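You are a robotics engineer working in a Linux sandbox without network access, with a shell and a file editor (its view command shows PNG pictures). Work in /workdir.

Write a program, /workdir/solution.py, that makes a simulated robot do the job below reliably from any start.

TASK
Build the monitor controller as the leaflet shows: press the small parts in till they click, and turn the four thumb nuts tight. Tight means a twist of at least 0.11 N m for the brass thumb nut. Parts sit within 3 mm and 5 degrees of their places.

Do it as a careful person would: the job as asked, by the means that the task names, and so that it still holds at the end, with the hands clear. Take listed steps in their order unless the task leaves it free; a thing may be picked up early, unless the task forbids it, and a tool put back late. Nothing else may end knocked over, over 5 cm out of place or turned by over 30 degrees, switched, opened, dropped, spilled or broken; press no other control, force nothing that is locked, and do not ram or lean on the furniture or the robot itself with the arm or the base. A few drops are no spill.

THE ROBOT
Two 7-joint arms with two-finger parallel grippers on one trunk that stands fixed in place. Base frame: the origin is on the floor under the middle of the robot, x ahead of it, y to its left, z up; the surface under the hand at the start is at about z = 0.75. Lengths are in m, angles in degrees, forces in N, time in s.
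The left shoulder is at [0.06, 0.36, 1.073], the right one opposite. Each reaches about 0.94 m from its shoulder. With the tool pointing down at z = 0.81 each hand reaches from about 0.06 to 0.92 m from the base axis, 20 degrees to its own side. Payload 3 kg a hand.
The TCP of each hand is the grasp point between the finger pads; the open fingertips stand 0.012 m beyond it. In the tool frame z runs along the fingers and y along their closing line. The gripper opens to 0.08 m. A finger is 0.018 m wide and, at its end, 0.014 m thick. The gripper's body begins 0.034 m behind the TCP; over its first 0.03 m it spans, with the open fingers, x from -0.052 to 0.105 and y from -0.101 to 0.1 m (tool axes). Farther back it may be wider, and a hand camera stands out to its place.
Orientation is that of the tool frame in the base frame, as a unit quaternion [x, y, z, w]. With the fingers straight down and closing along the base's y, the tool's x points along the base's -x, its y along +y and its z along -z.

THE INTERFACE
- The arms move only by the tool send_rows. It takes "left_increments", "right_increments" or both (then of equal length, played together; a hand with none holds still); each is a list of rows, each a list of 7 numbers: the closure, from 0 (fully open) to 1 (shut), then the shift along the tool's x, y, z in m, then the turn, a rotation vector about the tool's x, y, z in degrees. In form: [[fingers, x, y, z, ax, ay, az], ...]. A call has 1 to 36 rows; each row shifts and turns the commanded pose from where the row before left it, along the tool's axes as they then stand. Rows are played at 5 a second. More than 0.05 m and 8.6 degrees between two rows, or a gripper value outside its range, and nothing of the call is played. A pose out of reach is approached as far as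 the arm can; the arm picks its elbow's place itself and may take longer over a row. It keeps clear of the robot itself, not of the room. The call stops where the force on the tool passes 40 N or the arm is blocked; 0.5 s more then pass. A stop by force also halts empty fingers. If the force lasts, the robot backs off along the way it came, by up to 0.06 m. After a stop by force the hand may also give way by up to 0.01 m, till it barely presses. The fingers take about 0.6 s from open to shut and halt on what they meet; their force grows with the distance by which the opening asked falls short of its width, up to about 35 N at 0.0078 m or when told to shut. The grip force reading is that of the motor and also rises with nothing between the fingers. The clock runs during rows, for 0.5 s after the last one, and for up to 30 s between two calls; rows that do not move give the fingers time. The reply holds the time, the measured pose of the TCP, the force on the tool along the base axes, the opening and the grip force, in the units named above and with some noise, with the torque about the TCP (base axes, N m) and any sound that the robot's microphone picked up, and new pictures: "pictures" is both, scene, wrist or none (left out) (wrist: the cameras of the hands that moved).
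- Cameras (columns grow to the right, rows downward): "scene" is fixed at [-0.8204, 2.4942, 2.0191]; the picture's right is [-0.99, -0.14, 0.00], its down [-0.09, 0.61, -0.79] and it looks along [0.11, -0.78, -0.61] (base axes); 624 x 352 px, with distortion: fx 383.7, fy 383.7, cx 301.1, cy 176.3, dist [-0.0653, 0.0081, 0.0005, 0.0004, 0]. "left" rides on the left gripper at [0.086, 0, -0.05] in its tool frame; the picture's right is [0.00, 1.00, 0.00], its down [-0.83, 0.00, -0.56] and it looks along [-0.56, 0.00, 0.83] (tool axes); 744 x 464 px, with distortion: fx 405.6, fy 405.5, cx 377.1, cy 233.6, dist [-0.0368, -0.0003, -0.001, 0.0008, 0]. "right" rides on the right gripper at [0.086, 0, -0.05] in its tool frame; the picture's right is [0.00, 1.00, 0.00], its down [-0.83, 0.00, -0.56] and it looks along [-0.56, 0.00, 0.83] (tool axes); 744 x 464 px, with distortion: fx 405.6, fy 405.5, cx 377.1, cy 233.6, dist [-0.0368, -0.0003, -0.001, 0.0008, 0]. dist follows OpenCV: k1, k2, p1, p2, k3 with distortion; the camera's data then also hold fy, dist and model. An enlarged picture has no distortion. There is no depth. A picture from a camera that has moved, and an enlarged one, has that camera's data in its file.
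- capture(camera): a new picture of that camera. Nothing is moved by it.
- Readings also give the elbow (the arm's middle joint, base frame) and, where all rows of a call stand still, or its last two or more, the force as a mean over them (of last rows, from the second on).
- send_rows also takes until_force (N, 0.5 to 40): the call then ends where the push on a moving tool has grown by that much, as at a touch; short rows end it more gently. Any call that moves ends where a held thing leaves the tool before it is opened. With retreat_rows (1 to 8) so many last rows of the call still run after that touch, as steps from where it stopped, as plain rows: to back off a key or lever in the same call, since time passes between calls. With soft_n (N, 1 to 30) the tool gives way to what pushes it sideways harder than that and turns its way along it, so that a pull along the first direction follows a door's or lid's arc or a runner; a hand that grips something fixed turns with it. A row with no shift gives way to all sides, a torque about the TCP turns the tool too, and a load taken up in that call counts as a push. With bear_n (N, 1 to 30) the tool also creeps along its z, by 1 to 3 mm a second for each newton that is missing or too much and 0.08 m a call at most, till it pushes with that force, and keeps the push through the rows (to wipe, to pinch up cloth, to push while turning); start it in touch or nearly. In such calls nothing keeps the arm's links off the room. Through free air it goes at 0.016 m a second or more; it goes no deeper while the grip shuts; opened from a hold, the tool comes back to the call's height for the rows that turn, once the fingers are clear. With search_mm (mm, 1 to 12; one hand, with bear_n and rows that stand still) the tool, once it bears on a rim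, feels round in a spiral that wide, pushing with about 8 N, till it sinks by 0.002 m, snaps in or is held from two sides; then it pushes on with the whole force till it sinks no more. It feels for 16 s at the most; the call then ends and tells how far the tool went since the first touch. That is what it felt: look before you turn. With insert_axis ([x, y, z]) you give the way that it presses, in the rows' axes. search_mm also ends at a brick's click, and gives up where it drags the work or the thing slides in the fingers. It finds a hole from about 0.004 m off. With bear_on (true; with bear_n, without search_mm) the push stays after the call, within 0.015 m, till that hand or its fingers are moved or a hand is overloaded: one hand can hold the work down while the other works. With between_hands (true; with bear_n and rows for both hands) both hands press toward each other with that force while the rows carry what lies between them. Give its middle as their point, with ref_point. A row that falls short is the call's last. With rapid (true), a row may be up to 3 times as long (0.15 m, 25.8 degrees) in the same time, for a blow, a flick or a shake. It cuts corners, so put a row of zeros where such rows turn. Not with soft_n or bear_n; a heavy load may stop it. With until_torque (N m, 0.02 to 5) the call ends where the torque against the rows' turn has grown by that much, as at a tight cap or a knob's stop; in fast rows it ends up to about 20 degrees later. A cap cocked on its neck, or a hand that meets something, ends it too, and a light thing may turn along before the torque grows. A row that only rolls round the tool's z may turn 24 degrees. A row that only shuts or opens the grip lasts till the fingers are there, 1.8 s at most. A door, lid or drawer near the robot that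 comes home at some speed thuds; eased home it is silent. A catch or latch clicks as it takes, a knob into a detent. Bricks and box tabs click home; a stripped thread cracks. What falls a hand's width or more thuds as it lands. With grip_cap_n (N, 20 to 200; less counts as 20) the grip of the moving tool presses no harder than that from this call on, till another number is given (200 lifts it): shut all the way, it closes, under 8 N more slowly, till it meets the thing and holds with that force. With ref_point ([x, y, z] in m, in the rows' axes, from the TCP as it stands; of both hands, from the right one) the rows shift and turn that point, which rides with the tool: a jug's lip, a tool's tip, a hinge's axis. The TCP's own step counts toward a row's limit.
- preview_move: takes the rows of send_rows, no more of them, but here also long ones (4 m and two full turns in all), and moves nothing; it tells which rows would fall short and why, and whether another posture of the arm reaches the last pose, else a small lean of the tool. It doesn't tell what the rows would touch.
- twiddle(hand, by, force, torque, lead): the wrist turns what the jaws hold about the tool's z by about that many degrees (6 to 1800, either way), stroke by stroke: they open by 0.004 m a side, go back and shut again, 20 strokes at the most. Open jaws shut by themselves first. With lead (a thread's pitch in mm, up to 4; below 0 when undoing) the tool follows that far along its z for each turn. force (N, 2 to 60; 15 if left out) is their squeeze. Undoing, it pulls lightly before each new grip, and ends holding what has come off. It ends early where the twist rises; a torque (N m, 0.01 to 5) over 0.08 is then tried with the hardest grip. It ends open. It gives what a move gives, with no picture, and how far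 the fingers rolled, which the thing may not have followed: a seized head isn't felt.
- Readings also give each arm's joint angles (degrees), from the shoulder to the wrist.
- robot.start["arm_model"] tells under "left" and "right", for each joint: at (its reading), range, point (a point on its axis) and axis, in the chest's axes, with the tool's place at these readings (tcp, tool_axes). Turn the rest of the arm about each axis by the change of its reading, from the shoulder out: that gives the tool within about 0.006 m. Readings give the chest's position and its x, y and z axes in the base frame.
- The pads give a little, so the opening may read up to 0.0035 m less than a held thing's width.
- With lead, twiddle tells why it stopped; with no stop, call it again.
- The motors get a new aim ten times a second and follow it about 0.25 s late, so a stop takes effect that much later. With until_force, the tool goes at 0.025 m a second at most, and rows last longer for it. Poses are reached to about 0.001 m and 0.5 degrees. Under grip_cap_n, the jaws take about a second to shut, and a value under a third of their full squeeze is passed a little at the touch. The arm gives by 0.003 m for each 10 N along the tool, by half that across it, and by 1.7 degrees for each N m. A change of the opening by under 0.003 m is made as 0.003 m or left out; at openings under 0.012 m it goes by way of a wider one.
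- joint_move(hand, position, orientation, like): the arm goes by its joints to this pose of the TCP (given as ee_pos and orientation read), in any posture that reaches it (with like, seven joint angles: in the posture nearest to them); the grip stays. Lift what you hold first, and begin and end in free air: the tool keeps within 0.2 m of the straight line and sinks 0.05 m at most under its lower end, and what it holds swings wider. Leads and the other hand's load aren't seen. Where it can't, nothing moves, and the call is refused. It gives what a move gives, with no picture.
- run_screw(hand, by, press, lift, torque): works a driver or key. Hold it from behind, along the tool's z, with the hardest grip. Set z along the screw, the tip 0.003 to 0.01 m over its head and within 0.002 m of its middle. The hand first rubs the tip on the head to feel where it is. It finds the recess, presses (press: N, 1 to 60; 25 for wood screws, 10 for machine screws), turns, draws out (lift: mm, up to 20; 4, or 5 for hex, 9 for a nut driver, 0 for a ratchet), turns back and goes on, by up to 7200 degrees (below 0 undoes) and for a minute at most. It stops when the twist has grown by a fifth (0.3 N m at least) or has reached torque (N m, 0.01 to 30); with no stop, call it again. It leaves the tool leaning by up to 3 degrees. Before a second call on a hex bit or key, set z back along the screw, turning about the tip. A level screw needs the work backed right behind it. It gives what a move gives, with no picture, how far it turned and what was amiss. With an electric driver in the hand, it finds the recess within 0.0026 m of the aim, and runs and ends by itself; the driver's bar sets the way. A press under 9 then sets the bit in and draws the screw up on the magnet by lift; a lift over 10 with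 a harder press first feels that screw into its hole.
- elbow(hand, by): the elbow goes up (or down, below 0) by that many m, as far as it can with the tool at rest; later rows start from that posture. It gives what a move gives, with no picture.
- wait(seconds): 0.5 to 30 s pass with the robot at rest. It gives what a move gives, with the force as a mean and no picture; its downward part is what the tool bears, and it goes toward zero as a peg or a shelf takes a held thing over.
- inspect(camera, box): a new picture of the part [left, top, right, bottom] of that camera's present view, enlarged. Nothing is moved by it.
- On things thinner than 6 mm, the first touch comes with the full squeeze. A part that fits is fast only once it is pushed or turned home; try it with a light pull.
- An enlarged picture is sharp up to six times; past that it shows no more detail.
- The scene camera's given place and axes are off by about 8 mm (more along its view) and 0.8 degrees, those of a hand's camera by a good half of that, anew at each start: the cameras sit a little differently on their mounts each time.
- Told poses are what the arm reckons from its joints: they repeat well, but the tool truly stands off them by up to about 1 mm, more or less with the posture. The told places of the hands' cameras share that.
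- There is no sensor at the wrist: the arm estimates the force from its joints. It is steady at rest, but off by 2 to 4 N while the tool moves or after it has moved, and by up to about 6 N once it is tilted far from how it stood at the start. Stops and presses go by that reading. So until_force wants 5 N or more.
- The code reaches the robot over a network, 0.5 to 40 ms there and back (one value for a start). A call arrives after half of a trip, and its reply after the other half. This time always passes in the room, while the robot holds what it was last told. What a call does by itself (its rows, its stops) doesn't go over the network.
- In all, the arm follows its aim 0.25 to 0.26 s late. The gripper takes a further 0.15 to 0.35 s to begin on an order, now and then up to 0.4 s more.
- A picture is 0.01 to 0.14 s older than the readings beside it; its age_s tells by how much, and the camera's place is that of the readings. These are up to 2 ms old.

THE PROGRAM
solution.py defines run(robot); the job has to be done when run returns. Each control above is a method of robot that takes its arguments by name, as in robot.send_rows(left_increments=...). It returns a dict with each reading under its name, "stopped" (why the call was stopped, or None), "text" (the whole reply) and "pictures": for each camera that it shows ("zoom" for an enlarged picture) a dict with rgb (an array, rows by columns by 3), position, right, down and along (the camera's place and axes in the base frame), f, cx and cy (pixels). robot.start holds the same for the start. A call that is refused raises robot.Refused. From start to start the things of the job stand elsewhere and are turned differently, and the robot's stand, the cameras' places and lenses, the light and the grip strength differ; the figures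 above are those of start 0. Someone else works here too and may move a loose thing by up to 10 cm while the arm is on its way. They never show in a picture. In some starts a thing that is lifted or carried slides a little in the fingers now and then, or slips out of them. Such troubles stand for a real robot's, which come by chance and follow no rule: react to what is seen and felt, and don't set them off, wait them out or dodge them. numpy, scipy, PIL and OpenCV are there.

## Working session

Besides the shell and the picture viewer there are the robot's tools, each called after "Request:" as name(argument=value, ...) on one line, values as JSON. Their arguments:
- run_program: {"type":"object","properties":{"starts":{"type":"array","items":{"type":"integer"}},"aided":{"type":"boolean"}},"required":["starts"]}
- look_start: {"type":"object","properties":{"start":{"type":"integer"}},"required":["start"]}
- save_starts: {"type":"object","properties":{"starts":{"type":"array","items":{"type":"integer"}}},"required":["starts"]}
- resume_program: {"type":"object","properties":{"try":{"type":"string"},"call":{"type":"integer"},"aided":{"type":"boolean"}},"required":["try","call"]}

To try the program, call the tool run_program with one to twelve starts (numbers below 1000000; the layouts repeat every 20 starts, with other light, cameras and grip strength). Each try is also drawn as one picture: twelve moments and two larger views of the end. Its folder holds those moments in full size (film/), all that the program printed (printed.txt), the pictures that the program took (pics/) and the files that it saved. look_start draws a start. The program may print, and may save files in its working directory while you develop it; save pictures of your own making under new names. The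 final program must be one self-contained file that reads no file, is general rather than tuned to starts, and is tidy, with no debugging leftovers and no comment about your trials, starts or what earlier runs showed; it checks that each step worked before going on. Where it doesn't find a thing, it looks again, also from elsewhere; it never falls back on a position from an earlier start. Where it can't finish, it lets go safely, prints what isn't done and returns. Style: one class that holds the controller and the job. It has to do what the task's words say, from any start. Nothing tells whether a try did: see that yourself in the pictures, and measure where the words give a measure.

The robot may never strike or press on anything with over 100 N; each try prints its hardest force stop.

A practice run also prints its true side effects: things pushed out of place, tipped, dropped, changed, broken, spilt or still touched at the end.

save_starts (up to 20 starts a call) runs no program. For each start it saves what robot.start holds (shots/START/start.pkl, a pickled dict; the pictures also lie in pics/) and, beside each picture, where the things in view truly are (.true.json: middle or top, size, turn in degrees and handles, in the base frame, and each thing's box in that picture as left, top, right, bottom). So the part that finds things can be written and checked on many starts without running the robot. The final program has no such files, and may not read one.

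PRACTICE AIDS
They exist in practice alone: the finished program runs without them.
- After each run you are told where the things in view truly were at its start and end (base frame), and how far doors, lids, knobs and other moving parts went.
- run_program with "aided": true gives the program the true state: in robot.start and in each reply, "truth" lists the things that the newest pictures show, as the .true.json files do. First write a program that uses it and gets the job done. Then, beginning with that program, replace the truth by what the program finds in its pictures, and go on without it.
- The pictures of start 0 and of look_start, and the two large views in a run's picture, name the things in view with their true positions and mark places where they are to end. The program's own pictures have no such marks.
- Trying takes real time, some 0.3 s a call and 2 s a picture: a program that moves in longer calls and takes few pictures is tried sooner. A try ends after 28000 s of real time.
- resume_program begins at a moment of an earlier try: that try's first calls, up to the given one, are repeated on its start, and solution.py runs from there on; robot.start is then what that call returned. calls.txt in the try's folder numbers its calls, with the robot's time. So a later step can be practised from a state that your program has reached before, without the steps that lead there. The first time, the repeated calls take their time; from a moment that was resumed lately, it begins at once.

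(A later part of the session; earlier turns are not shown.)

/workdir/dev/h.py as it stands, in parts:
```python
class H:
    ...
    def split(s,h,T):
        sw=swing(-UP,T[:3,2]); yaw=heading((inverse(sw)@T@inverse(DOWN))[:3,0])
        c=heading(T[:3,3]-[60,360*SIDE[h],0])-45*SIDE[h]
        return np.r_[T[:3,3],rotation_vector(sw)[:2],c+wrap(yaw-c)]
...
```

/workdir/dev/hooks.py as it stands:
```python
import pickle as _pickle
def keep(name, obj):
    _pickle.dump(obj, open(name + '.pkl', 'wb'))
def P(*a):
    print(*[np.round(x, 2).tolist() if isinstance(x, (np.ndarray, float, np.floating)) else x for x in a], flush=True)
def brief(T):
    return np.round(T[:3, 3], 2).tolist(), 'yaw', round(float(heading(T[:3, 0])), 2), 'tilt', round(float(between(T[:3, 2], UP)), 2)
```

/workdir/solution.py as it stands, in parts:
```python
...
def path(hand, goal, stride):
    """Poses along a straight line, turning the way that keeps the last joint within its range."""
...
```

Request:
run_program(starts=[181,182,184,187,189,190,191,193,196,198], aided=false)

```text
start 181: the program ran to its end; ended at 1670 s after 818 calls; force stops 0; side effects: none; picture: runs/069_start181/film.png
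truly, at the start (base frame, m): steel controller base middle [0.673, 0.005, 0.784], turned -160.0 degrees; green controller board middle [0.552, 0.198, 0.77], turned 29.0 degrees; white spacer middle [0.81, 0.374, 0.764], turned 125.0 degrees; white spacer middle [0.767, 0.442, 0.764], turned -54.0 degrees; white spacer middle [0.769, 0.117, 0.771], turned -109.0 degrees; white spacer middle [0.638, 0.117, 0.771], turned 130.0 degrees; clear cover middle [0.666, 0.26, 0.767], turned -90.0 degrees; black heat sink middle [0.492, 0.049, 0.766], turned 172.0 degrees; red firmware module middle [0.636, -0.135, 0.76], turned -121.0 degrees; blue audio module middle [0.758, -0.205, 0.76], turned 12.0 degrees; orange fuse middle [0.498, -0.13, 0.76], turned -53.0 degrees; yellow voltage jumper middle [0.769, -0.125, 0.761], turned 12.0 degrees; brass thumb nut middle [0.478, -0.02, 0.758], turned 91.0 degrees; brass thumb nut middle [0.51, -0.185, 0.763], turned 117.0 degrees; brass thumb nut middle [0.578, -0.145, 0.763], turned 117.0 degrees; brass thumb nut middle [0.656, -0.243, 0.763], turned 81.0 degrees
truly, at the end (base frame, m): steel controller base middle [0.672, 0.005, 0.784], turned -160.0 degrees; green controller board middle [0.672, 0.006, 0.779], turned 19.0 degrees; white spacer middle [0.739, 0.006, 0.788], turned 85.0 degrees; white spacer middle [0.724, 0.047, 0.788], turned -142.0 degrees; white spacer middle [0.606, 0.005, 0.788], turned -120.0 degrees; white spacer middle [0.621, -0.037, 0.788], turned 115.0 degrees; clear cover middle [0.673, 0.006, 0.803], turned -160.0 degrees; black heat sink middle [0.66, 0.004, 0.784], turned -160.0 degrees; red firmware module middle [0.627, -0.006, 0.786], turned -160.0 degrees; blue audio module middle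 [0.69, 0.015, 0.786], turned -161.0 degrees; orange fuse middle [0.723, 0.027, 0.785], turned 19.0 degrees; yellow voltage jumper middle [0.706, 0.039, 0.786], turned 19.0 degrees; brass thumb nut middle [0.724, 0.048, 0.811], turned -166.0 degrees; brass thumb nut middle [0.739, 0.006, 0.811], turned 137.0 degrees; yellow cloth middle [0.904, 0.472, 0.772], its own corners [[0.794, 0.441, 0.751], [0.918, 0.435, 0.751], [0.948, 0.552, 0.751], [0.875, 0.418, 0.772]], 18% lying open; blue kit board middle [0.648, 0.045, 0.758], turned -90.0 degrees
The controller is built.

start 182: the program ran to its end; ended at 1603 s after 793 calls; force stops 0; side effects: none; picture: runs/069_start182/film.png
truly, at the start (base frame, m): steel controller base middle [0.661, 0.007, 0.784], turned -143.0 degrees; green controller board middle [0.501, 0.186, 0.764], turned 107.0 degrees; white spacer middle [0.593, 0.313, 0.771], turned -121.0 degrees; white spacer middle [0.748, 0.232, 0.771], turned -90.0 degrees; white spacer middle [0.524, 0.082, 0.771], turned 180.0 degrees; white spacer middle [0.718, 0.143, 0.771], turned -156.0 degrees; clear cover middle [0.666, 0.21, 0.767], turned -90.0 degrees; black heat sink middle [0.637, -0.113, 0.766], turned 166.0 degrees; red firmware module middle [0.612, -0.279, 0.76], turned 124.0 degrees; blue audio module middle [0.721, -0.179, 0.76], turned 155.0 degrees; yellow voltage jumper middle [0.768, -0.188, 0.761], turned 81.0 degrees; brass thumb nut middle [0.479, -0.072, 0.756], turned 72.0 degrees; brass thumb nut middle [0.668, -0.246, 0.763], turned 0.0 degrees; brass thumb nut middle [0.551, -0.247, 0.763], turned -96.0 degrees; brass thumb nut middle [0.582, -0.19, 0.763], turned -166.0 degrees; blue kit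 board middle [0.648, -0.005, 0.758], turned -90.0 degrees
truly, at the end (base frame, m): steel controller base middle [0.66, 0.008, 0.784], turned -143.0 degrees; green controller board middle [0.661, 0.008, 0.779], turned 37.0 degrees; white spacer middle [0.723, 0.029, 0.788], turned -139.0 degrees; white spacer middle [0.623, -0.047, 0.788], turned -107.0 degrees; white spacer middle [0.697, 0.064, 0.788], turned 136.0 degrees; white spacer middle [0.596, -0.012, 0.788], turned -152.0 degrees; clear cover middle [0.66, 0.009, 0.803], turned -143.0 degrees; black heat sink middle [0.649, 0.004, 0.784], turned -143.0 degrees; blue audio module middle [0.675, 0.023, 0.786], turned -143.0 degrees; orange fuse middle [0.702, 0.044, 0.784], turned 36.0 degrees; yellow voltage jumper middle [0.682, 0.05, 0.786], turned 37.0 degrees; brass thumb nut middle [0.697, 0.064, 0.811], turned 131.0 degrees; brass thumb nut middle [0.723, 0.029, 0.811], turned -85.0 degrees; yellow cloth middle [0.904, 0.422, 0.772], its own corners [[0.794, 0.391, 0.751], [0.917, 0.386, 0.751], [0.948, 0.503, 0.751], [0.875, 0.368, 0.772]], 18% lying open
The controller is built.

start 184: the program ran to its end; ended at 1960 s after 976 calls; force stops 1, the hardest at 40 N; side effects: none; picture: runs/069_start184/film.png
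truly, at the start (base frame, m): steel controller base middle [0.698, -0.055, 0.784], turned -90.0 degrees; green controller board middle [0.564, 0.036, 0.764], turned -68.0 degrees; white spacer middle [0.784, 0.312, 0.764], turned 116.0 degrees; white spacer middle [0.717, 0.338, 0.764], turned 157.0 degrees; white spacer middle [0.871, 0.115, 0.764], turned -6.0 degrees; white spacer middle [0.781, -0.092, 0.771], turned 37.0 degrees; clear cover middle [0.716, 0.16, 0.767], turned -90.0 degrees; black heat sink middle [0.865, -0.247, 0.763], turned 3.0 degrees; red firmware module middle [0.788, -0.274, 0.76], turned -24.0 degrees; blue audio module middle [0.662, -0.367, 0.76], turned 106.0 degrees; orange fuse middle [0.763, -0.13, 0.76], turned -98.0 degrees; yellow voltage jumper middle [0.642, -0.274, 0.761], turned -34.0 degrees; brass thumb nut middle [0.828, -0.123, 0.763], turned -13.0 degrees; brass thumb nut middle [0.728, -0.339, 0.763], turned -103.0 degrees; brass thumb nut middle [0.641, -0.233, 0.763], turned -10.0 degrees; brass thumb nut middle [0.816, -0.323, 0.763], turned -37.0 degrees
truly, at the end (base frame, m): steel controller base middle [0.695, -0.055, 0.784], turned -91.0 degrees; green controller board middle [0.694, -0.055, 0.779], turned -91.0 degrees; white spacer middle [0.672, -0.118, 0.788], turned 23.0 degrees; white spacer middle [0.718, 0.007, 0.788], turned 97.0 degrees; white spacer middle [0.716, -0.119, 0.788], turned -129.0 degrees; white spacer middle [0.674, 0.008, 0.788], turned 85.0 degrees; clear cover middle [0.694, -0.055, 0.803], turned -91.0 degrees; black heat sink middle [0.698, -0.043, 0.784], turned 89.0 degrees; red firmware module middle [0.699, -0.008, 0.786], turned 89.0 degrees; blue audio module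 middle [0.697, -0.074, 0.786], turned 89.0 degrees; orange fuse middle [0.698, -0.109, 0.784], turned 89.0 degrees; yellow voltage jumper middle [0.714, -0.097, 0.786], turned 89.0 degrees; brass thumb nut middle [0.672, -0.118, 0.811], turned -119.0 degrees; brass thumb nut middle [0.716, -0.118, 0.811], turned -59.0 degrees; blue kit board middle [0.698, -0.055, 0.758], turned -90.0 degrees
Trouble with the board: stopped in row 2 (right hand): the force on the tool passed its limit at 40 N (the readings are from after the stop); the commanded pose is now the measured one
The controller is built.

start 187: the program ran to its end; ended at 1739 s after 861 calls; force stops 0; side effects: none; picture: runs/069_start187/film.png
truly, at the start (base frame, m): steel controller base middle [0.599, -0.001, 0.784], turned -90.0 degrees; green controller board middle [0.481, 0.002, 0.764], turned -115.0 degrees; white spacer middle [0.619, 0.417, 0.764], turned -129.0 degrees; white spacer middle [0.566, 0.427, 0.764], turned -112.0 degrees; white spacer middle [0.746, 0.258, 0.771], turned 70.0 degrees; white spacer middle [0.658, 0.138, 0.771], turned 43.0 degrees; clear cover middle [0.616, 0.26, 0.767], turned -90.0 degrees; black heat sink middle [0.486, 0.115, 0.766], turned 43.0 degrees; blue audio module middle [0.626, -0.124, 0.76], turned 161.0 degrees; orange fuse middle [0.731, 0.042, 0.76], turned 44.0 degrees; brass thumb nut middle [0.755, -0.154, 0.763], turned 131.0 degrees; brass thumb nut middle [0.643, -0.195, 0.763], turned -15.0 degrees; brass thumb nut middle [0.69, -0.266, 0.763], turned -117.0 degrees; blue kit board middle [0.598, 0.045, 0.758], turned -90.0 degrees; leaflet middle [0.89, 0.04, 0.883], turned -90.0 degrees
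truly, at the end (base frame, m): steel controller base middle [0.591, 0.009, 0.784], turned -90.0 degrees; green controller board middle [0.59, 0.01, 0.779], turned -91.0 degrees; white spacer middle [0.612, -0.054, 0.788], turned 174.0 degrees; white spacer middle [0.568, -0.054, 0.788], turned 149.0 degrees; white spacer middle [0.613, 0.072, 0.788], turned 22.0 degrees; white spacer middle [0.57, 0.072, 0.788], turned 36.0 degrees; clear cover middle [0.591, 0.009, 0.803], turned -90.0 degrees; black heat sink middle [0.593, 0.022, 0.784], turned 89.0 degrees; blue audio module middle [0.593, -0.01, 0.786], turned 89.0 degrees; orange fuse middle [0.594, -0.044, 0.784], turned -91.0 degrees; yellow voltage jumper middle [0.61, -0.033, 0.786], turned 89.0 degrees; brass thumb nut middle [0.613, -0.054, 0.811], turned 122.0 degrees; brass thumb nut middle [0.569, -0.054, 0.811], turned -21.0 degrees; yellow cloth middle [0.854, 0.472, 0.772], its own corners [[0.744, 0.441, 0.751], [0.867, 0.436, 0.751], [0.898, 0.553, 0.751], [0.825, 0.418, 0.772]], 18% lying open; blue kit board middle [0.598, 0.045, 0.758], turned -90.0 degrees
The controller is built.

start 189: the program ran to its end; ended at 1825 s after 913 calls; force stops 0; side effects: none; picture: runs/069_start189/film.png
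truly, at the start (base frame, m): steel controller base middle [0.701, 0.022, 0.784], turned -96.0 degrees; green controller board middle [0.571, 0.03, 0.764], turned -72.0 degrees; white spacer middle [0.671, 0.375, 0.764], turned 122.0 degrees; white spacer middle [0.692, 0.417, 0.764], turned -134.0 degrees; white spacer middle [0.845, 0.208, 0.771], turned 142.0 degrees; white spacer middle [0.787, -0.025, 0.771], turned 61.0 degrees; clear cover middle [0.716, 0.21, 0.767], turned -90.0 degrees; black heat sink middle [0.575, -0.098, 0.766], turned -166.0 degrees; red firmware module middle [0.724, -0.244, 0.76], turned -16.0 degrees; blue audio module middle [0.782, -0.243, 0.76], turned 72.0 degrees; orange fuse middle [0.847, -0.116, 0.76], turned -105.0 degrees; yellow voltage jumper middle [0.566, -0.243, 0.761], turned -149.0 degrees; brass thumb nut middle [0.605, 0.153, 0.763], turned -24.0 degrees; brass thumb nut middle [0.564, -0.197, 0.763], turned -169.0 degrees; brass thumb nut middle [0.706, -0.166, 0.763], turned 170.0 degrees; brass thumb nut middle [0.634, -0.303, 0.763], turned 102.0 degrees
truly, at the end (base frame, m): steel controller base middle [0.697, 0.02, 0.784], turned -97.0 degrees; green controller board middle [0.696, 0.02, 0.779], turned -97.0 degrees; white spacer middle [0.668, -0.04, 0.788], turned 121.0 degrees; white spacer middle [0.711, -0.045, 0.788], turned -170.0 degrees; white spacer middle [0.683, 0.085, 0.788], turned 104.0 degrees; white spacer middle [0.726, 0.08, 0.788], turned 72.0 degrees; clear cover middle [0.697, 0.02, 0.803], turned -97.0 degrees; black heat sink middle [0.701, 0.031, 0.784], turned -97.0 degrees; blue audio module middle [0.697, -0.001, 0.786], turned 83.0 degrees; orange fuse middle [0.694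, -0.035, 0.784], turned 83.0 degrees; yellow voltage jumper middle [0.712, -0.025, 0.786], turned 83.0 degrees; brass thumb nut middle [0.668, -0.04, 0.811], turned -51.0 degrees; brass thumb nut middle [0.711, -0.045, 0.811], turned 159.0 degrees; brass thumb nut middle [0.727, 0.08, 0.811], turned -163.0 degrees
Trouble with the blue module: the blue module has moved
The controller is built.

start 190: the program ran to its end; ended at 2037 s after 990 calls; force stops 0; side effects: none; picture: runs/069_start190/film.png
truly, at the start (base frame, m): steel controller base middle [0.642, 0.127, 0.784], turned 32.0 degrees; green controller board middle [0.579, 0.312, 0.77], turned -89.0 degrees; white spacer middle [0.664, 0.322, 0.771], turned -130.0 degrees; white spacer middle [0.718, 0.451, 0.764], turned -145.0 degrees; white spacer middle [0.872, 0.202, 0.756], turned 90.0 degrees; white spacer middle [0.773, 0.114, 0.771], turned 32.0 degrees; clear cover middle [0.716, 0.31, 0.767], turned -90.0 degrees; black heat sink middle [0.515, -0.101, 0.759], turned 68.0 degrees; red firmware module middle [0.696, -0.068, 0.76], turned -120.0 degrees; blue audio module middle [0.784, -0.091, 0.76], turned -6.0 degrees; orange fuse middle [0.823, 0.095, 0.76], turned 94.0 degrees; yellow voltage jumper middle [0.813, -0.112, 0.761], turned 141.0 degrees; brass thumb nut middle [0.843, 0.059, 0.763], turned 111.0 degrees; brass thumb nut middle [0.644, -0.108, 0.763], turned 53.0 degrees; brass thumb nut middle [0.759, -0.174, 0.763], turned 85.0 degrees; brass thumb nut middle [0.665, -0.218, 0.763], turned -9.0 degrees
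truly, at the end (base frame, m): steel controller base middle [0.638, 0.127, 0.784], turned 28.0 degrees; green controller board middle [0.638, 0.127, 0.779], turned -153.0 degrees; white spacer middle [0.684, 0.175, 0.788], turned -148.0 degrees; white spacer middle [0.572, 0.117, 0.788], turned 176.0 degrees; white spacer middle [0.592, 0.078, 0.788], turned -85.0 degrees; white spacer middle [0.704, 0.136, 0.788], turned 27.0 degrees; clear cover middle [0.639, 0.127, 0.803], turned -153.0 degrees; blue audio module middle [0.622, 0.115, 0.786], turned 27.0 degrees; orange fuse middle [0.592, 0.099, 0.784], turned 27.0 degrees; yellow voltage jumper middle [0.61, 0.09, 0.786], turned 27.0 degrees; brass thumb nut middle [0.592, 0.078, 0.811], turned 68.0 degrees; brass thumb nut middle [0.572, 0.117, 0.811], turned 65.0 degrees; blue kit board middle [0.698, 0.095, 0.758], turned -90.0 degrees
Trouble with the spacer: the spacer isn't where it was seen
The controller is built.

start 191: the program ran to its end; ended at 1737 s after 866 calls; force stops 0; side effects: none; picture: runs/069_start191/film.png
truly, at the start (base frame, m): steel controller base middle [0.606, 0.064, 0.784], turned 80.0 degrees; green controller board middle [0.466, 0.141, 0.764], turned -56.0 degrees; white spacer middle [0.617, 0.425, 0.764], turned -176.0 degrees; white spacer middle [0.698, 0.378, 0.771], turned 150.0 degrees; white spacer middle [0.748, 0.069, 0.771], turned -70.0 degrees; white spacer middle [0.668, 0.21, 0.771], turned -109.0 degrees; clear cover middle [0.616, 0.31, 0.767], turned -90.0 degrees; black heat sink middle [0.492, 0.02, 0.766], turned 71.0 degrees; red firmware module middle [0.587, -0.192, 0.76], turned 1.0 degrees; blue audio module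 middle [0.733, -0.146, 0.76], turned 85.0 degrees; orange fuse middle [0.739, -0.008, 0.76], turned -85.0 degrees; yellow voltage jumper middle [0.483, -0.073, 0.761], turned -170.0 degrees; brass thumb nut middle [0.712, 0.082, 0.763], turned -81.0 degrees; brass thumb nut middle [0.49, -0.146, 0.763], turned 89.0 degrees; brass thumb nut middle [0.631, -0.218, 0.763], turned -113.0 degrees; brass thumb nut middle [0.616, -0.119, 0.763], turned -33.0 degrees
truly, at the end (base frame, m): steel controller base middle [0.591, 0.063, 0.784], turned 72.0 degrees; green controller board middle [0.591, 0.062, 0.779], turned -108.0 degrees; white spacer middle [0.593, -0.004, 0.788], turned 126.0 degrees; white spacer middle [0.631, 0.116, 0.788], turned 78.0 degrees; white spacer middle [0.551, 0.01, 0.788], turned -61.0 degrees; white spacer middle [0.59, 0.129, 0.788], turned -125.0 degrees; clear cover middle [0.591, 0.063, 0.803], turned -108.0 degrees; black heat sink middle [0.597, 0.072, 0.784], turned 72.0 degrees; blue audio module middle [0.587, 0.042, 0.786], turned 72.0 degrees; orange fuse middle [0.578, 0.009, 0.784], turned 72.0 degrees; yellow voltage jumper middle [0.597, 0.015, 0.786], turned 72.0 degrees; brass thumb nut middle [0.551, 0.009, 0.811], turned -159.0 degrees; brass thumb nut middle [0.593, -0.004, 0.811], turned 66.0 degrees; brass thumb nut middle [0.589, 0.129, 0.811], turned -24.0 degrees; yellow cloth middle [0.854, 0.522, 0.772], its own corners [[0.744, 0.491, 0.751], [0.868, 0.485, 0.751], [0.898, 0.602, 0.751], [0.825, 0.468, 0.772]], 18% lying open; blue kit board middle [0.598, 0.095, 0.758], turned -90.0 degrees
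Trouble with the nut: the nut has come off its stud
The controller is built.

start 193: the program ran to its end; ended at 1874 s after 942 calls; force stops 0; side effects: none; picture: runs/069_start193/film.png
truly, at the start (base frame, m): steel controller base middle [0.669, 0.069, 0.784], turned -99.0 degrees; green controller board middle [0.529, 0.255, 0.77], turned 58.0 degrees; white spacer middle [0.686, 0.41, 0.764], turned 93.0 degrees; white spacer middle [0.635, 0.404, 0.764], turned -105.0 degrees; white spacer middle [0.763, 0.054, 0.771], turned -103.0 degrees; white spacer middle [0.748, 0.19, 0.771], turned -90.0 degrees; clear cover middle [0.666, 0.26, 0.767], turned -90.0 degrees; red firmware module middle [0.68, -0.251, 0.76], turned 81.0 degrees; orange fuse middle [0.555, 0.08, 0.76], turned 124.0 degrees; yellow voltage jumper middle [0.709, -0.233, 0.761], turned -61.0 degrees; brass thumb nut middle [0.582, 0.127, 0.763], turned -16.0 degrees; brass thumb nut middle [0.61, -0.214, 0.763], turned 153.0 degrees; brass thumb nut middle [0.788, -0.143, 0.763], turned -29.0 degrees; brass thumb nut middle [0.771, -0.229, 0.763], turned -35.0 degrees; blue kit board middle [0.648, 0.045, 0.758], turned -90.0 degrees; leaflet middle [0.931, 0.039, 0.883], turned -88.0 degrees
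truly, at the end (base frame, m): steel controller base middle [0.667, 0.067, 0.784], turned -98.0 degrees; green controller board middle [0.667, 0.066, 0.779], turned 81.0 degrees; white spacer middle [0.698, 0.126, 0.788], turned 103.0 degrees; white spacer middle [0.655, 0.132, 0.788], turned -135.0 degrees; white spacer middle [0.637, 0.007, 0.788], turned -95.0 degrees; white spacer middle [0.68, 0.001, 0.788], turned -98.0 degrees; clear cover middle [0.668, 0.067, 0.803], turned -98.0 degrees; blue audio module middle [0.667, 0.087, 0.786], turned -98.0 degrees; orange fuse middle [0.671, 0.12, 0.784], turned 81.0 degrees; yellow voltage jumper middle [0.653, 0.111, 0.786], turned 81.0 degrees; brass thumb nut middle [0.654, 0.132, 0.811], turned -49.0 degrees; brass thumb nut middle [0.698, 0.126, 0.811], turned -26.0 degrees; brass thumb nut middle [0.636, 0.007, 0.811], turned -30.0 degrees; yellow cloth middle [0.904, 0.472, 0.772], its own corners [[0.794, 0.441, 0.751], [0.917, 0.436, 0.751], [0.948, 0.553, 0.751], [0.875, 0.418, 0.772]], 18% lying open; blue kit board middle [0.648, 0.045, 0.758], turned -90.0 degrees
Trouble with the spacer: stopped in row 5 (left hand): the held thing left the tool; the commanded pose is now the measured one
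Trouble with the cover: stopped in row 5 (left hand): the held thing left the tool; the commanded pose is now the measured one
The controller is built.

start 196: the program ran to its end; ended at 1783 s after 883 calls; force stops 0; side effects: none; picture: runs/069_start196/film.png
truly, at the start (base frame, m): steel controller base middle [0.762, 0.096, 0.784], turned 177.0 degrees; green controller board middle [0.566, 0.322, 0.768], turned -59.0 degrees; white spacer middle [0.663, 0.319, 0.771], turned -159.0 degrees; white spacer middle [0.676, 0.457, 0.764], turned 37.0 degrees; white spacer middle [0.655, 0.001, 0.771], turned 170.0 degrees; white spacer middle [0.67, 0.203, 0.771], turned -5.0 degrees; clear cover middle [0.716, 0.31, 0.767], turned -90.0 degrees; black heat sink middle [0.53, 0.207, 0.763], turned 10.0 degrees; red firmware module middle [0.719, -0.107, 0.76], turned -161.0 degrees; blue audio module middle [0.565, -0.125, 0.76], turned 47.0 degrees; orange fuse middle [0.541, -0.055, 0.76], turned -46.0 degrees; yellow voltage jumper middle [0.8, -0.201, 0.761], turned -159.0 degrees; brass thumb nut middle [0.868, -0.009, 0.758], turned 88.0 degrees; brass thumb nut middle [0.771, -0.164, 0.763], turned -174.0 degrees; brass thumb nut middle [0.633, -0.206, 0.763], turned -119.0 degrees; brass thumb nut middle [0.672, -0.187, 0.763], turned -123.0 degrees
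truly, at the end (base frame, m): steel controller base middle [0.725, 0.105, 0.784], turned 176.0 degrees; green controller board middle [0.725, 0.104, 0.779], turned -4.0 degrees; white spacer middle [0.661, 0.088, 0.788], turned 168.0 degrees; white spacer middle [0.79, 0.122, 0.788], turned 48.0 degrees; white spacer middle [0.786, 0.078, 0.788], turned -163.0 degrees; white spacer middle [0.664, 0.132, 0.788], turned -11.0 degrees; clear cover middle [0.725, 0.105, 0.803], turned -5.0 degrees; black heat sink middle [0.713, 0.108, 0.784], turned -4.0 degrees; orange fuse middle [0.779, 0.104, 0.784], turned 176.0 degrees; yellow voltage jumper middle [0.768, 0.122, 0.786], turned 176.0 degrees; brass thumb nut middle [0.789, 0.122, 0.811], turned 20.0 degrees; brass thumb nut middle [0.786, 0.078, 0.811], turned -168.0 degrees; blue kit board middle [0.698, 0.095, 0.758], turned -90.0 degrees
The controller is built.

start 198: the program ran to its end; ended at 1624 s after 800 calls; force stops 0; side effects: none; picture: runs/069_start198/film.png
truly, at the start (base frame, m): steel controller base middle [0.57, 0.086, 0.784], turned 87.0 degrees; green controller board middle [0.495, 0.299, 0.772], turned -150.0 degrees; white spacer middle [0.728, 0.389, 0.771], turned -74.0 degrees; white spacer middle [0.643, 0.447, 0.764], turned -38.0 degrees; white spacer middle [0.698, 0.005, 0.771], turned -8.0 degrees; white spacer middle [0.683, 0.12, 0.771], turned 87.0 degrees; clear cover middle [0.621, 0.302, 0.767], turned -91.0 degrees; black heat sink middle [0.728, 0.166, 0.766], turned 92.0 degrees; red firmware module middle [0.698, -0.196, 0.76], turned 158.0 degrees; blue audio module middle [0.606, -0.161, 0.76], turned 162.0 degrees; orange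 fuse middle [0.741, 0.122, 0.76], turned -103.0 degrees; yellow voltage jumper middle [0.568, -0.216, 0.761], turned -4.0 degrees; brass thumb nut middle [0.428, 0.092, 0.758], turned 90.0 degrees; brass thumb nut middle [0.546, -0.173, 0.763], turned -174.0 degrees; brass thumb nut middle [0.628, -0.098, 0.763], turned 139.0 degrees; brass thumb nut middle [0.711, -0.118, 0.763], turned 150.0 degrees
truly, at the end (base frame, m): steel controller base middle [0.567, 0.084, 0.784], turned 88.0 degrees; green controller board middle [0.567, 0.084, 0.779], turned 88.0 degrees; white spacer middle [0.544, 0.021, 0.788], turned -130.0 degrees; white spacer middle [0.547, 0.147, 0.788], turned -66.0 degrees; white spacer middle [0.591, 0.146, 0.788], turned 33.0 degrees; white spacer middle [0.587, 0.02, 0.788], turned 79.0 degrees; clear cover middle [0.568, 0.084, 0.803], turned -92.0 degrees; black heat sink middle [0.563, 0.072, 0.784], turned 88.0 degrees; blue audio module middle [0.564, 0.104, 0.786], turned -92.0 degrees; orange fuse middle [0.564, 0.138, 0.784], turned 88.0 degrees; yellow voltage jumper middle [0.548, 0.127, 0.786], turned 88.0 degrees; brass thumb nut middle [0.547, 0.147, 0.811], turned 5.0 degrees; brass thumb nut middle [0.591, 0.146, 0.811], turned 148.0 degrees; yellow cloth middle [0.854, 0.522, 0.772], its own corners [[0.744, 0.491, 0.751], [0.868, 0.485, 0.751], [0.898, 0.602, 0.751], [0.825, 0.468, 0.772]], 18% lying open; blue kit board middle [0.599, 0.088, 0.758], turned -91.0 degrees
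The controller is built.
```

```bash
cd /workdir && ls runs | tail -12 && ls runs/069_start184 && ls runs/069_start184/film | head -20 && ls runs/069_start184/pics | tail -8 && head -5 runs/069_start184/calls.txt | cut -c1-400
```

```text
068_start161
068_start176
069_start181
069_start182
069_start184
069_start187
069_start189
069_start190
069_start191
069_start193
069_start196
069_start198
calls.txt
film
film.png
pics
printed.txt
solution.py
00_0s.png
01_71s.png
02_108s.png
03_180s.png
04_310s.png
05_426s.png
06_658s.png
07_856s.png
08_1056s.png
09_1341s.png
10_1585s.png
11_1960s.png
985_zoom.json
985_zoom.png
991_zoom.json
991_zoom.png
994_zoom.json
994_zoom.png
998_zoom.json
998_zoom.png
1 1.4 s send_rows
2 3.1 s send_rows
3 3.1 s inspect
4 5.0 s send_rows
5 6.5 s send_rows
plain build md5 24fbc354; unaided from start 160 on
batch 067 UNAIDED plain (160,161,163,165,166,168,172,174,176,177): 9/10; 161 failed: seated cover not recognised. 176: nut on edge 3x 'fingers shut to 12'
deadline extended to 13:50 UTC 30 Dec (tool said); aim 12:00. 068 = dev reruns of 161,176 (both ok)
```

View /workdir/runs/069_start184/film.png

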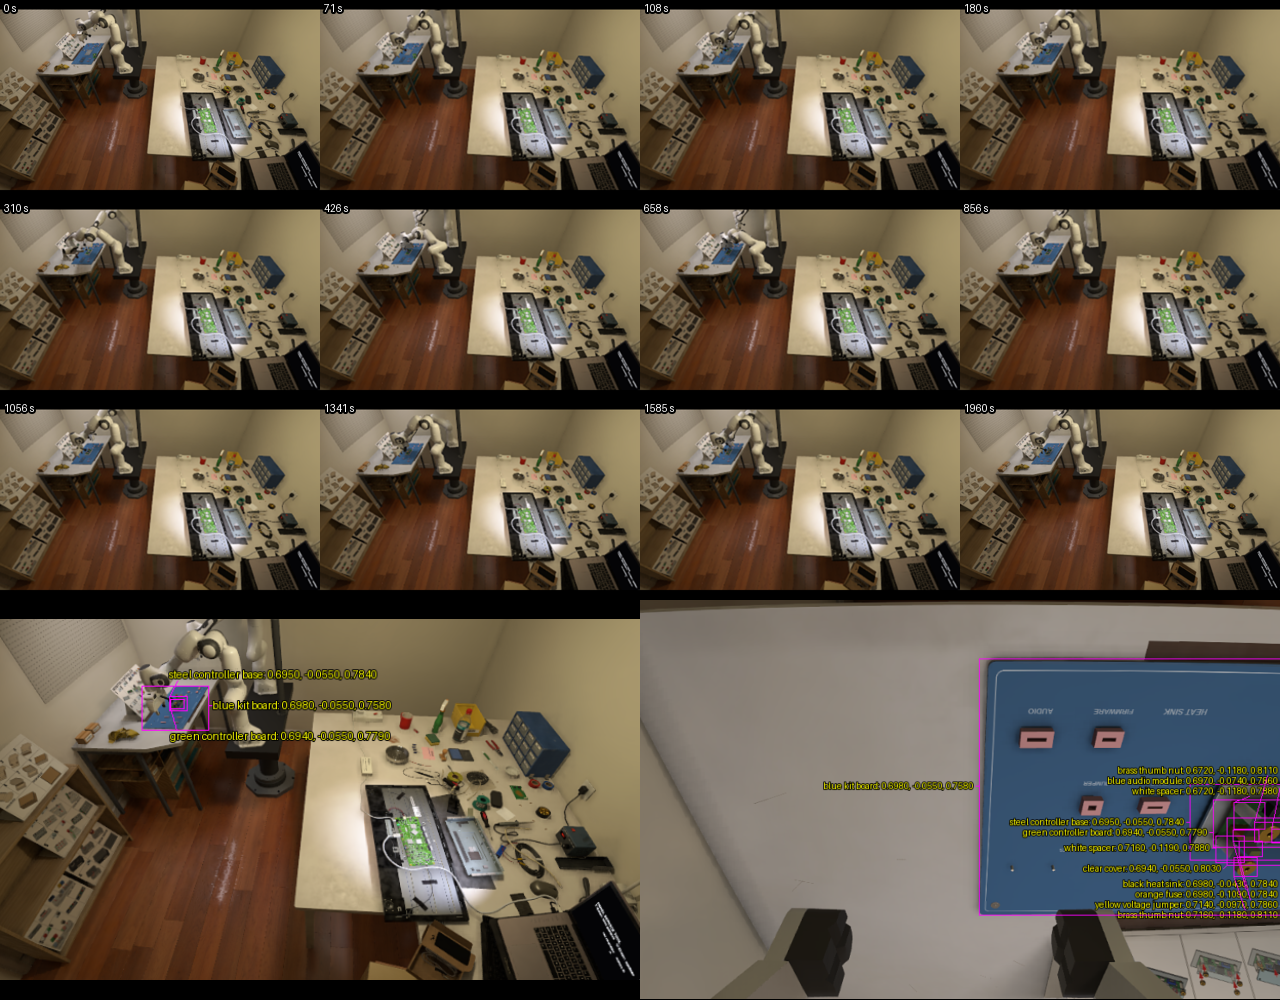

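```bash
cd /workdir && cat > tmp/last.py <<'EOF'
import sys, glob, os, cv2, numpy as np
runs = sorted(glob.glob(f'/workdir/runs/{sys.argv[1]}_*'))
tiles = []
for run in runs:
    pics = sorted(glob.glob(run + '/pics/*_zoom.png'), key=lambda p: int(os.path.basename(p).split('_')[0]))
    im = cv2.imread(pics[-2])
    im = cv2.resize(im, (744, 464))
    cv2.putText(im, run.split('start')[-1] + ' ' + os.path.basename(pics[-2]), (8, 28), 0, 0.9, (0, 255, 255), 2)
    tiles.append(im)
while len(tiles) % 4: tiles.append(np.zeros_like(tiles[0]))
for k in range(0, len(tiles), 4):
    cv2.imwrite(f'/workdir/tmp/last_{sys.argv[1]}_{k//4}.png', np.vstack([np.hstack(tiles[k:k+2]), np.hstack(tiles[k+2:k+4])]))
EOF
python3 tmp/last.py 069 && ls tmp/last_069* && cat runs/069_start184/pics/994_zoom.json | head -c 900; echo; for r in runs/069_*; do cmp $r/solution.py solution.py; done
```

```text
tmp/last_069_0.png
tmp/last_069_1.png
tmp/last_069_2.png
{"position": [0.7475, -0.4499, 0.8855], "right": [-0.8659, 0.5003, 0.0019], "down": [0.3285, 0.5656, 0.7564], "along": [0.3774, 0.6556, -0.6541], "f": 1795.3, "cx": 368.1, "cy": 224.3, "age_s": 0.022}
```

View /workdir/tmp/last_069_0.png

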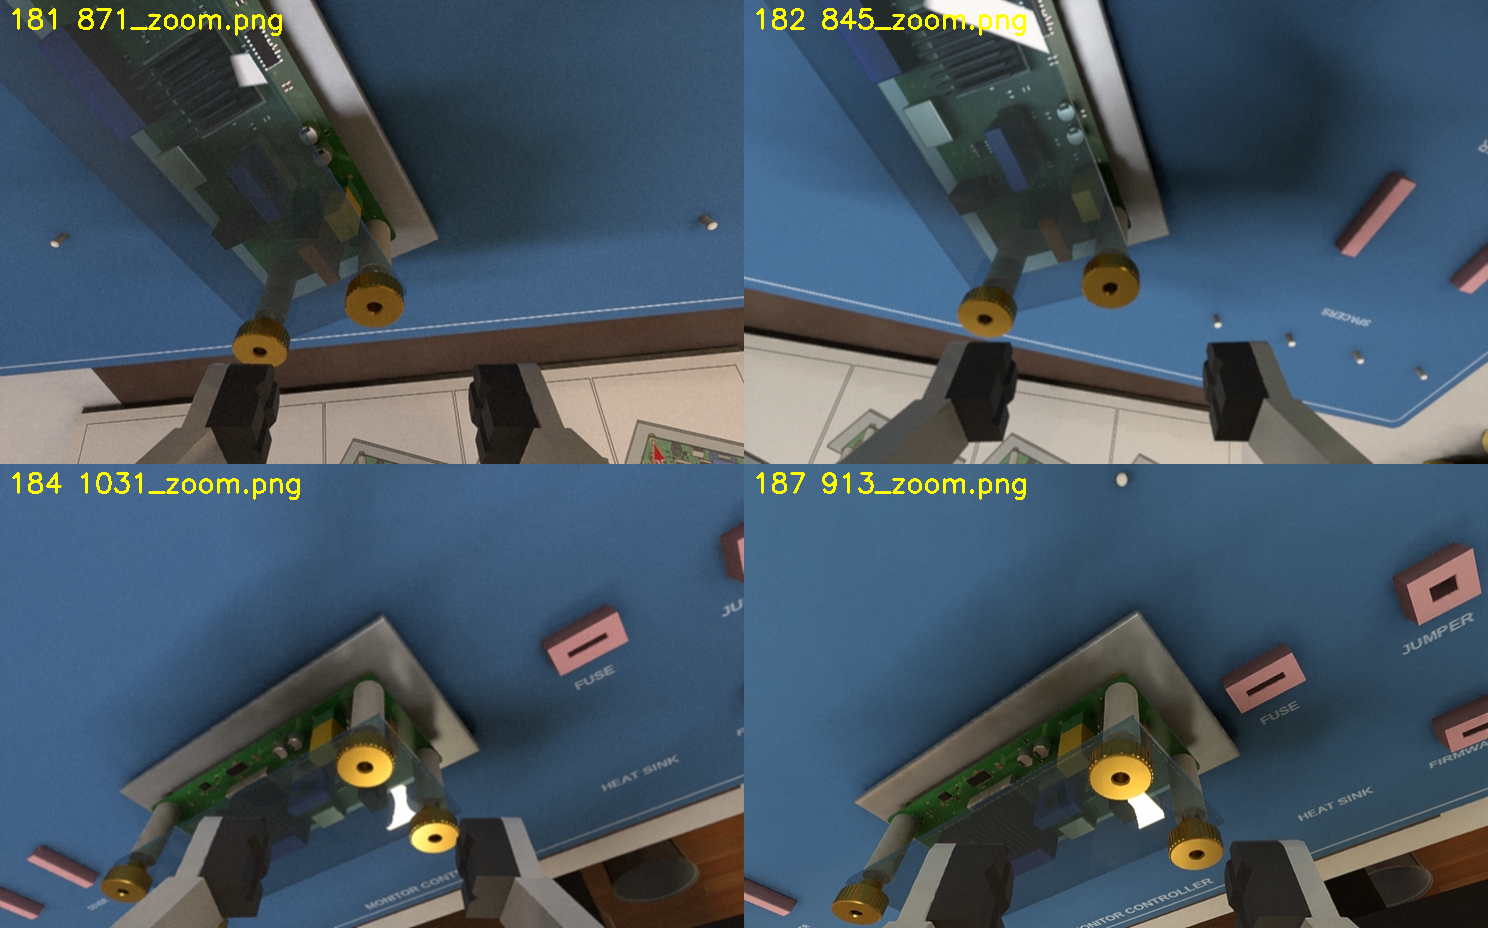

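```bash
cd /workdir && cp solution.py final_069.py && ls dev && cat mk.py res.py && grep -l -i "undo\|by=-" dev/*.py tmp/*.py *.py 2>/dev/null; for r in runs/069_*; do echo $r $(tail -1 $r/calls.txt); done
```

```text
_res.py
_u.py
collect.py
drop.py
flip.py
h.py
hooks.py
joints.py
log.py
stop.py
t1.py
t2.py
t3.py
t4.py
t5.py
t6.py
touch.py
upto.py
x1.py
x2.py
import sys,glob
s=''.join(open(f).read() for f in sorted(glob.glob('/workdir/src/*.py')))
open('/workdir/core.py','w').write(s)
if len(sys.argv)>1: s+='\n\n'+open('/workdir/dev/hooks.py').read()+''.join('\n\n'+open(f).read() for f in sys.argv[1:])
open('/workdir/solution.py','w').write(s)
# python3 res.py runs/NNN_startX stage_index[:nth] [extra dev scripts] -> builds solution.py for resume_program
import sys,glob,base64,subprocess,pickle
k,n=(sys.argv[2]+':0').split(':')[:2]
f=sorted(glob.glob(f'{sys.argv[1]}/s{int(k):02d}_*.pkl'),key=lambda f:int(f.split('_')[-1][:-4]))[int(n)]
open('/workdir/dev/_res.py','w').write('RESUME='+repr(base64.b64encode(open(f,'rb').read()).decode())+'\n')
subprocess.run(['python3','/workdir/mk.py','dev/log.py','dev/_res.py']+sys.argv[3:]); print('call',f.split('_')[-1][:-4])
dev/t6.py
tmp/p8.py
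core.py
final_069.py
solution.py
runs/069_start181 818 1669.6 s send_rows
runs/069_start182 793 1602.7 s send_rows
runs/069_start184 976 1960.4 s send_rows
runs/069_start187 861 1739.2 s send_rows
runs/069_start189 913 1824.5 s send_rows
runs/069_start190 990 2036.9 s send_rows
runs/069_start191 866 1736.8 s send_rows
runs/069_start193 942 1873.7 s send_rows
runs/069_start196 883 1783.1 s send_rows
runs/069_start198 800 1623.9 s send_rows
```

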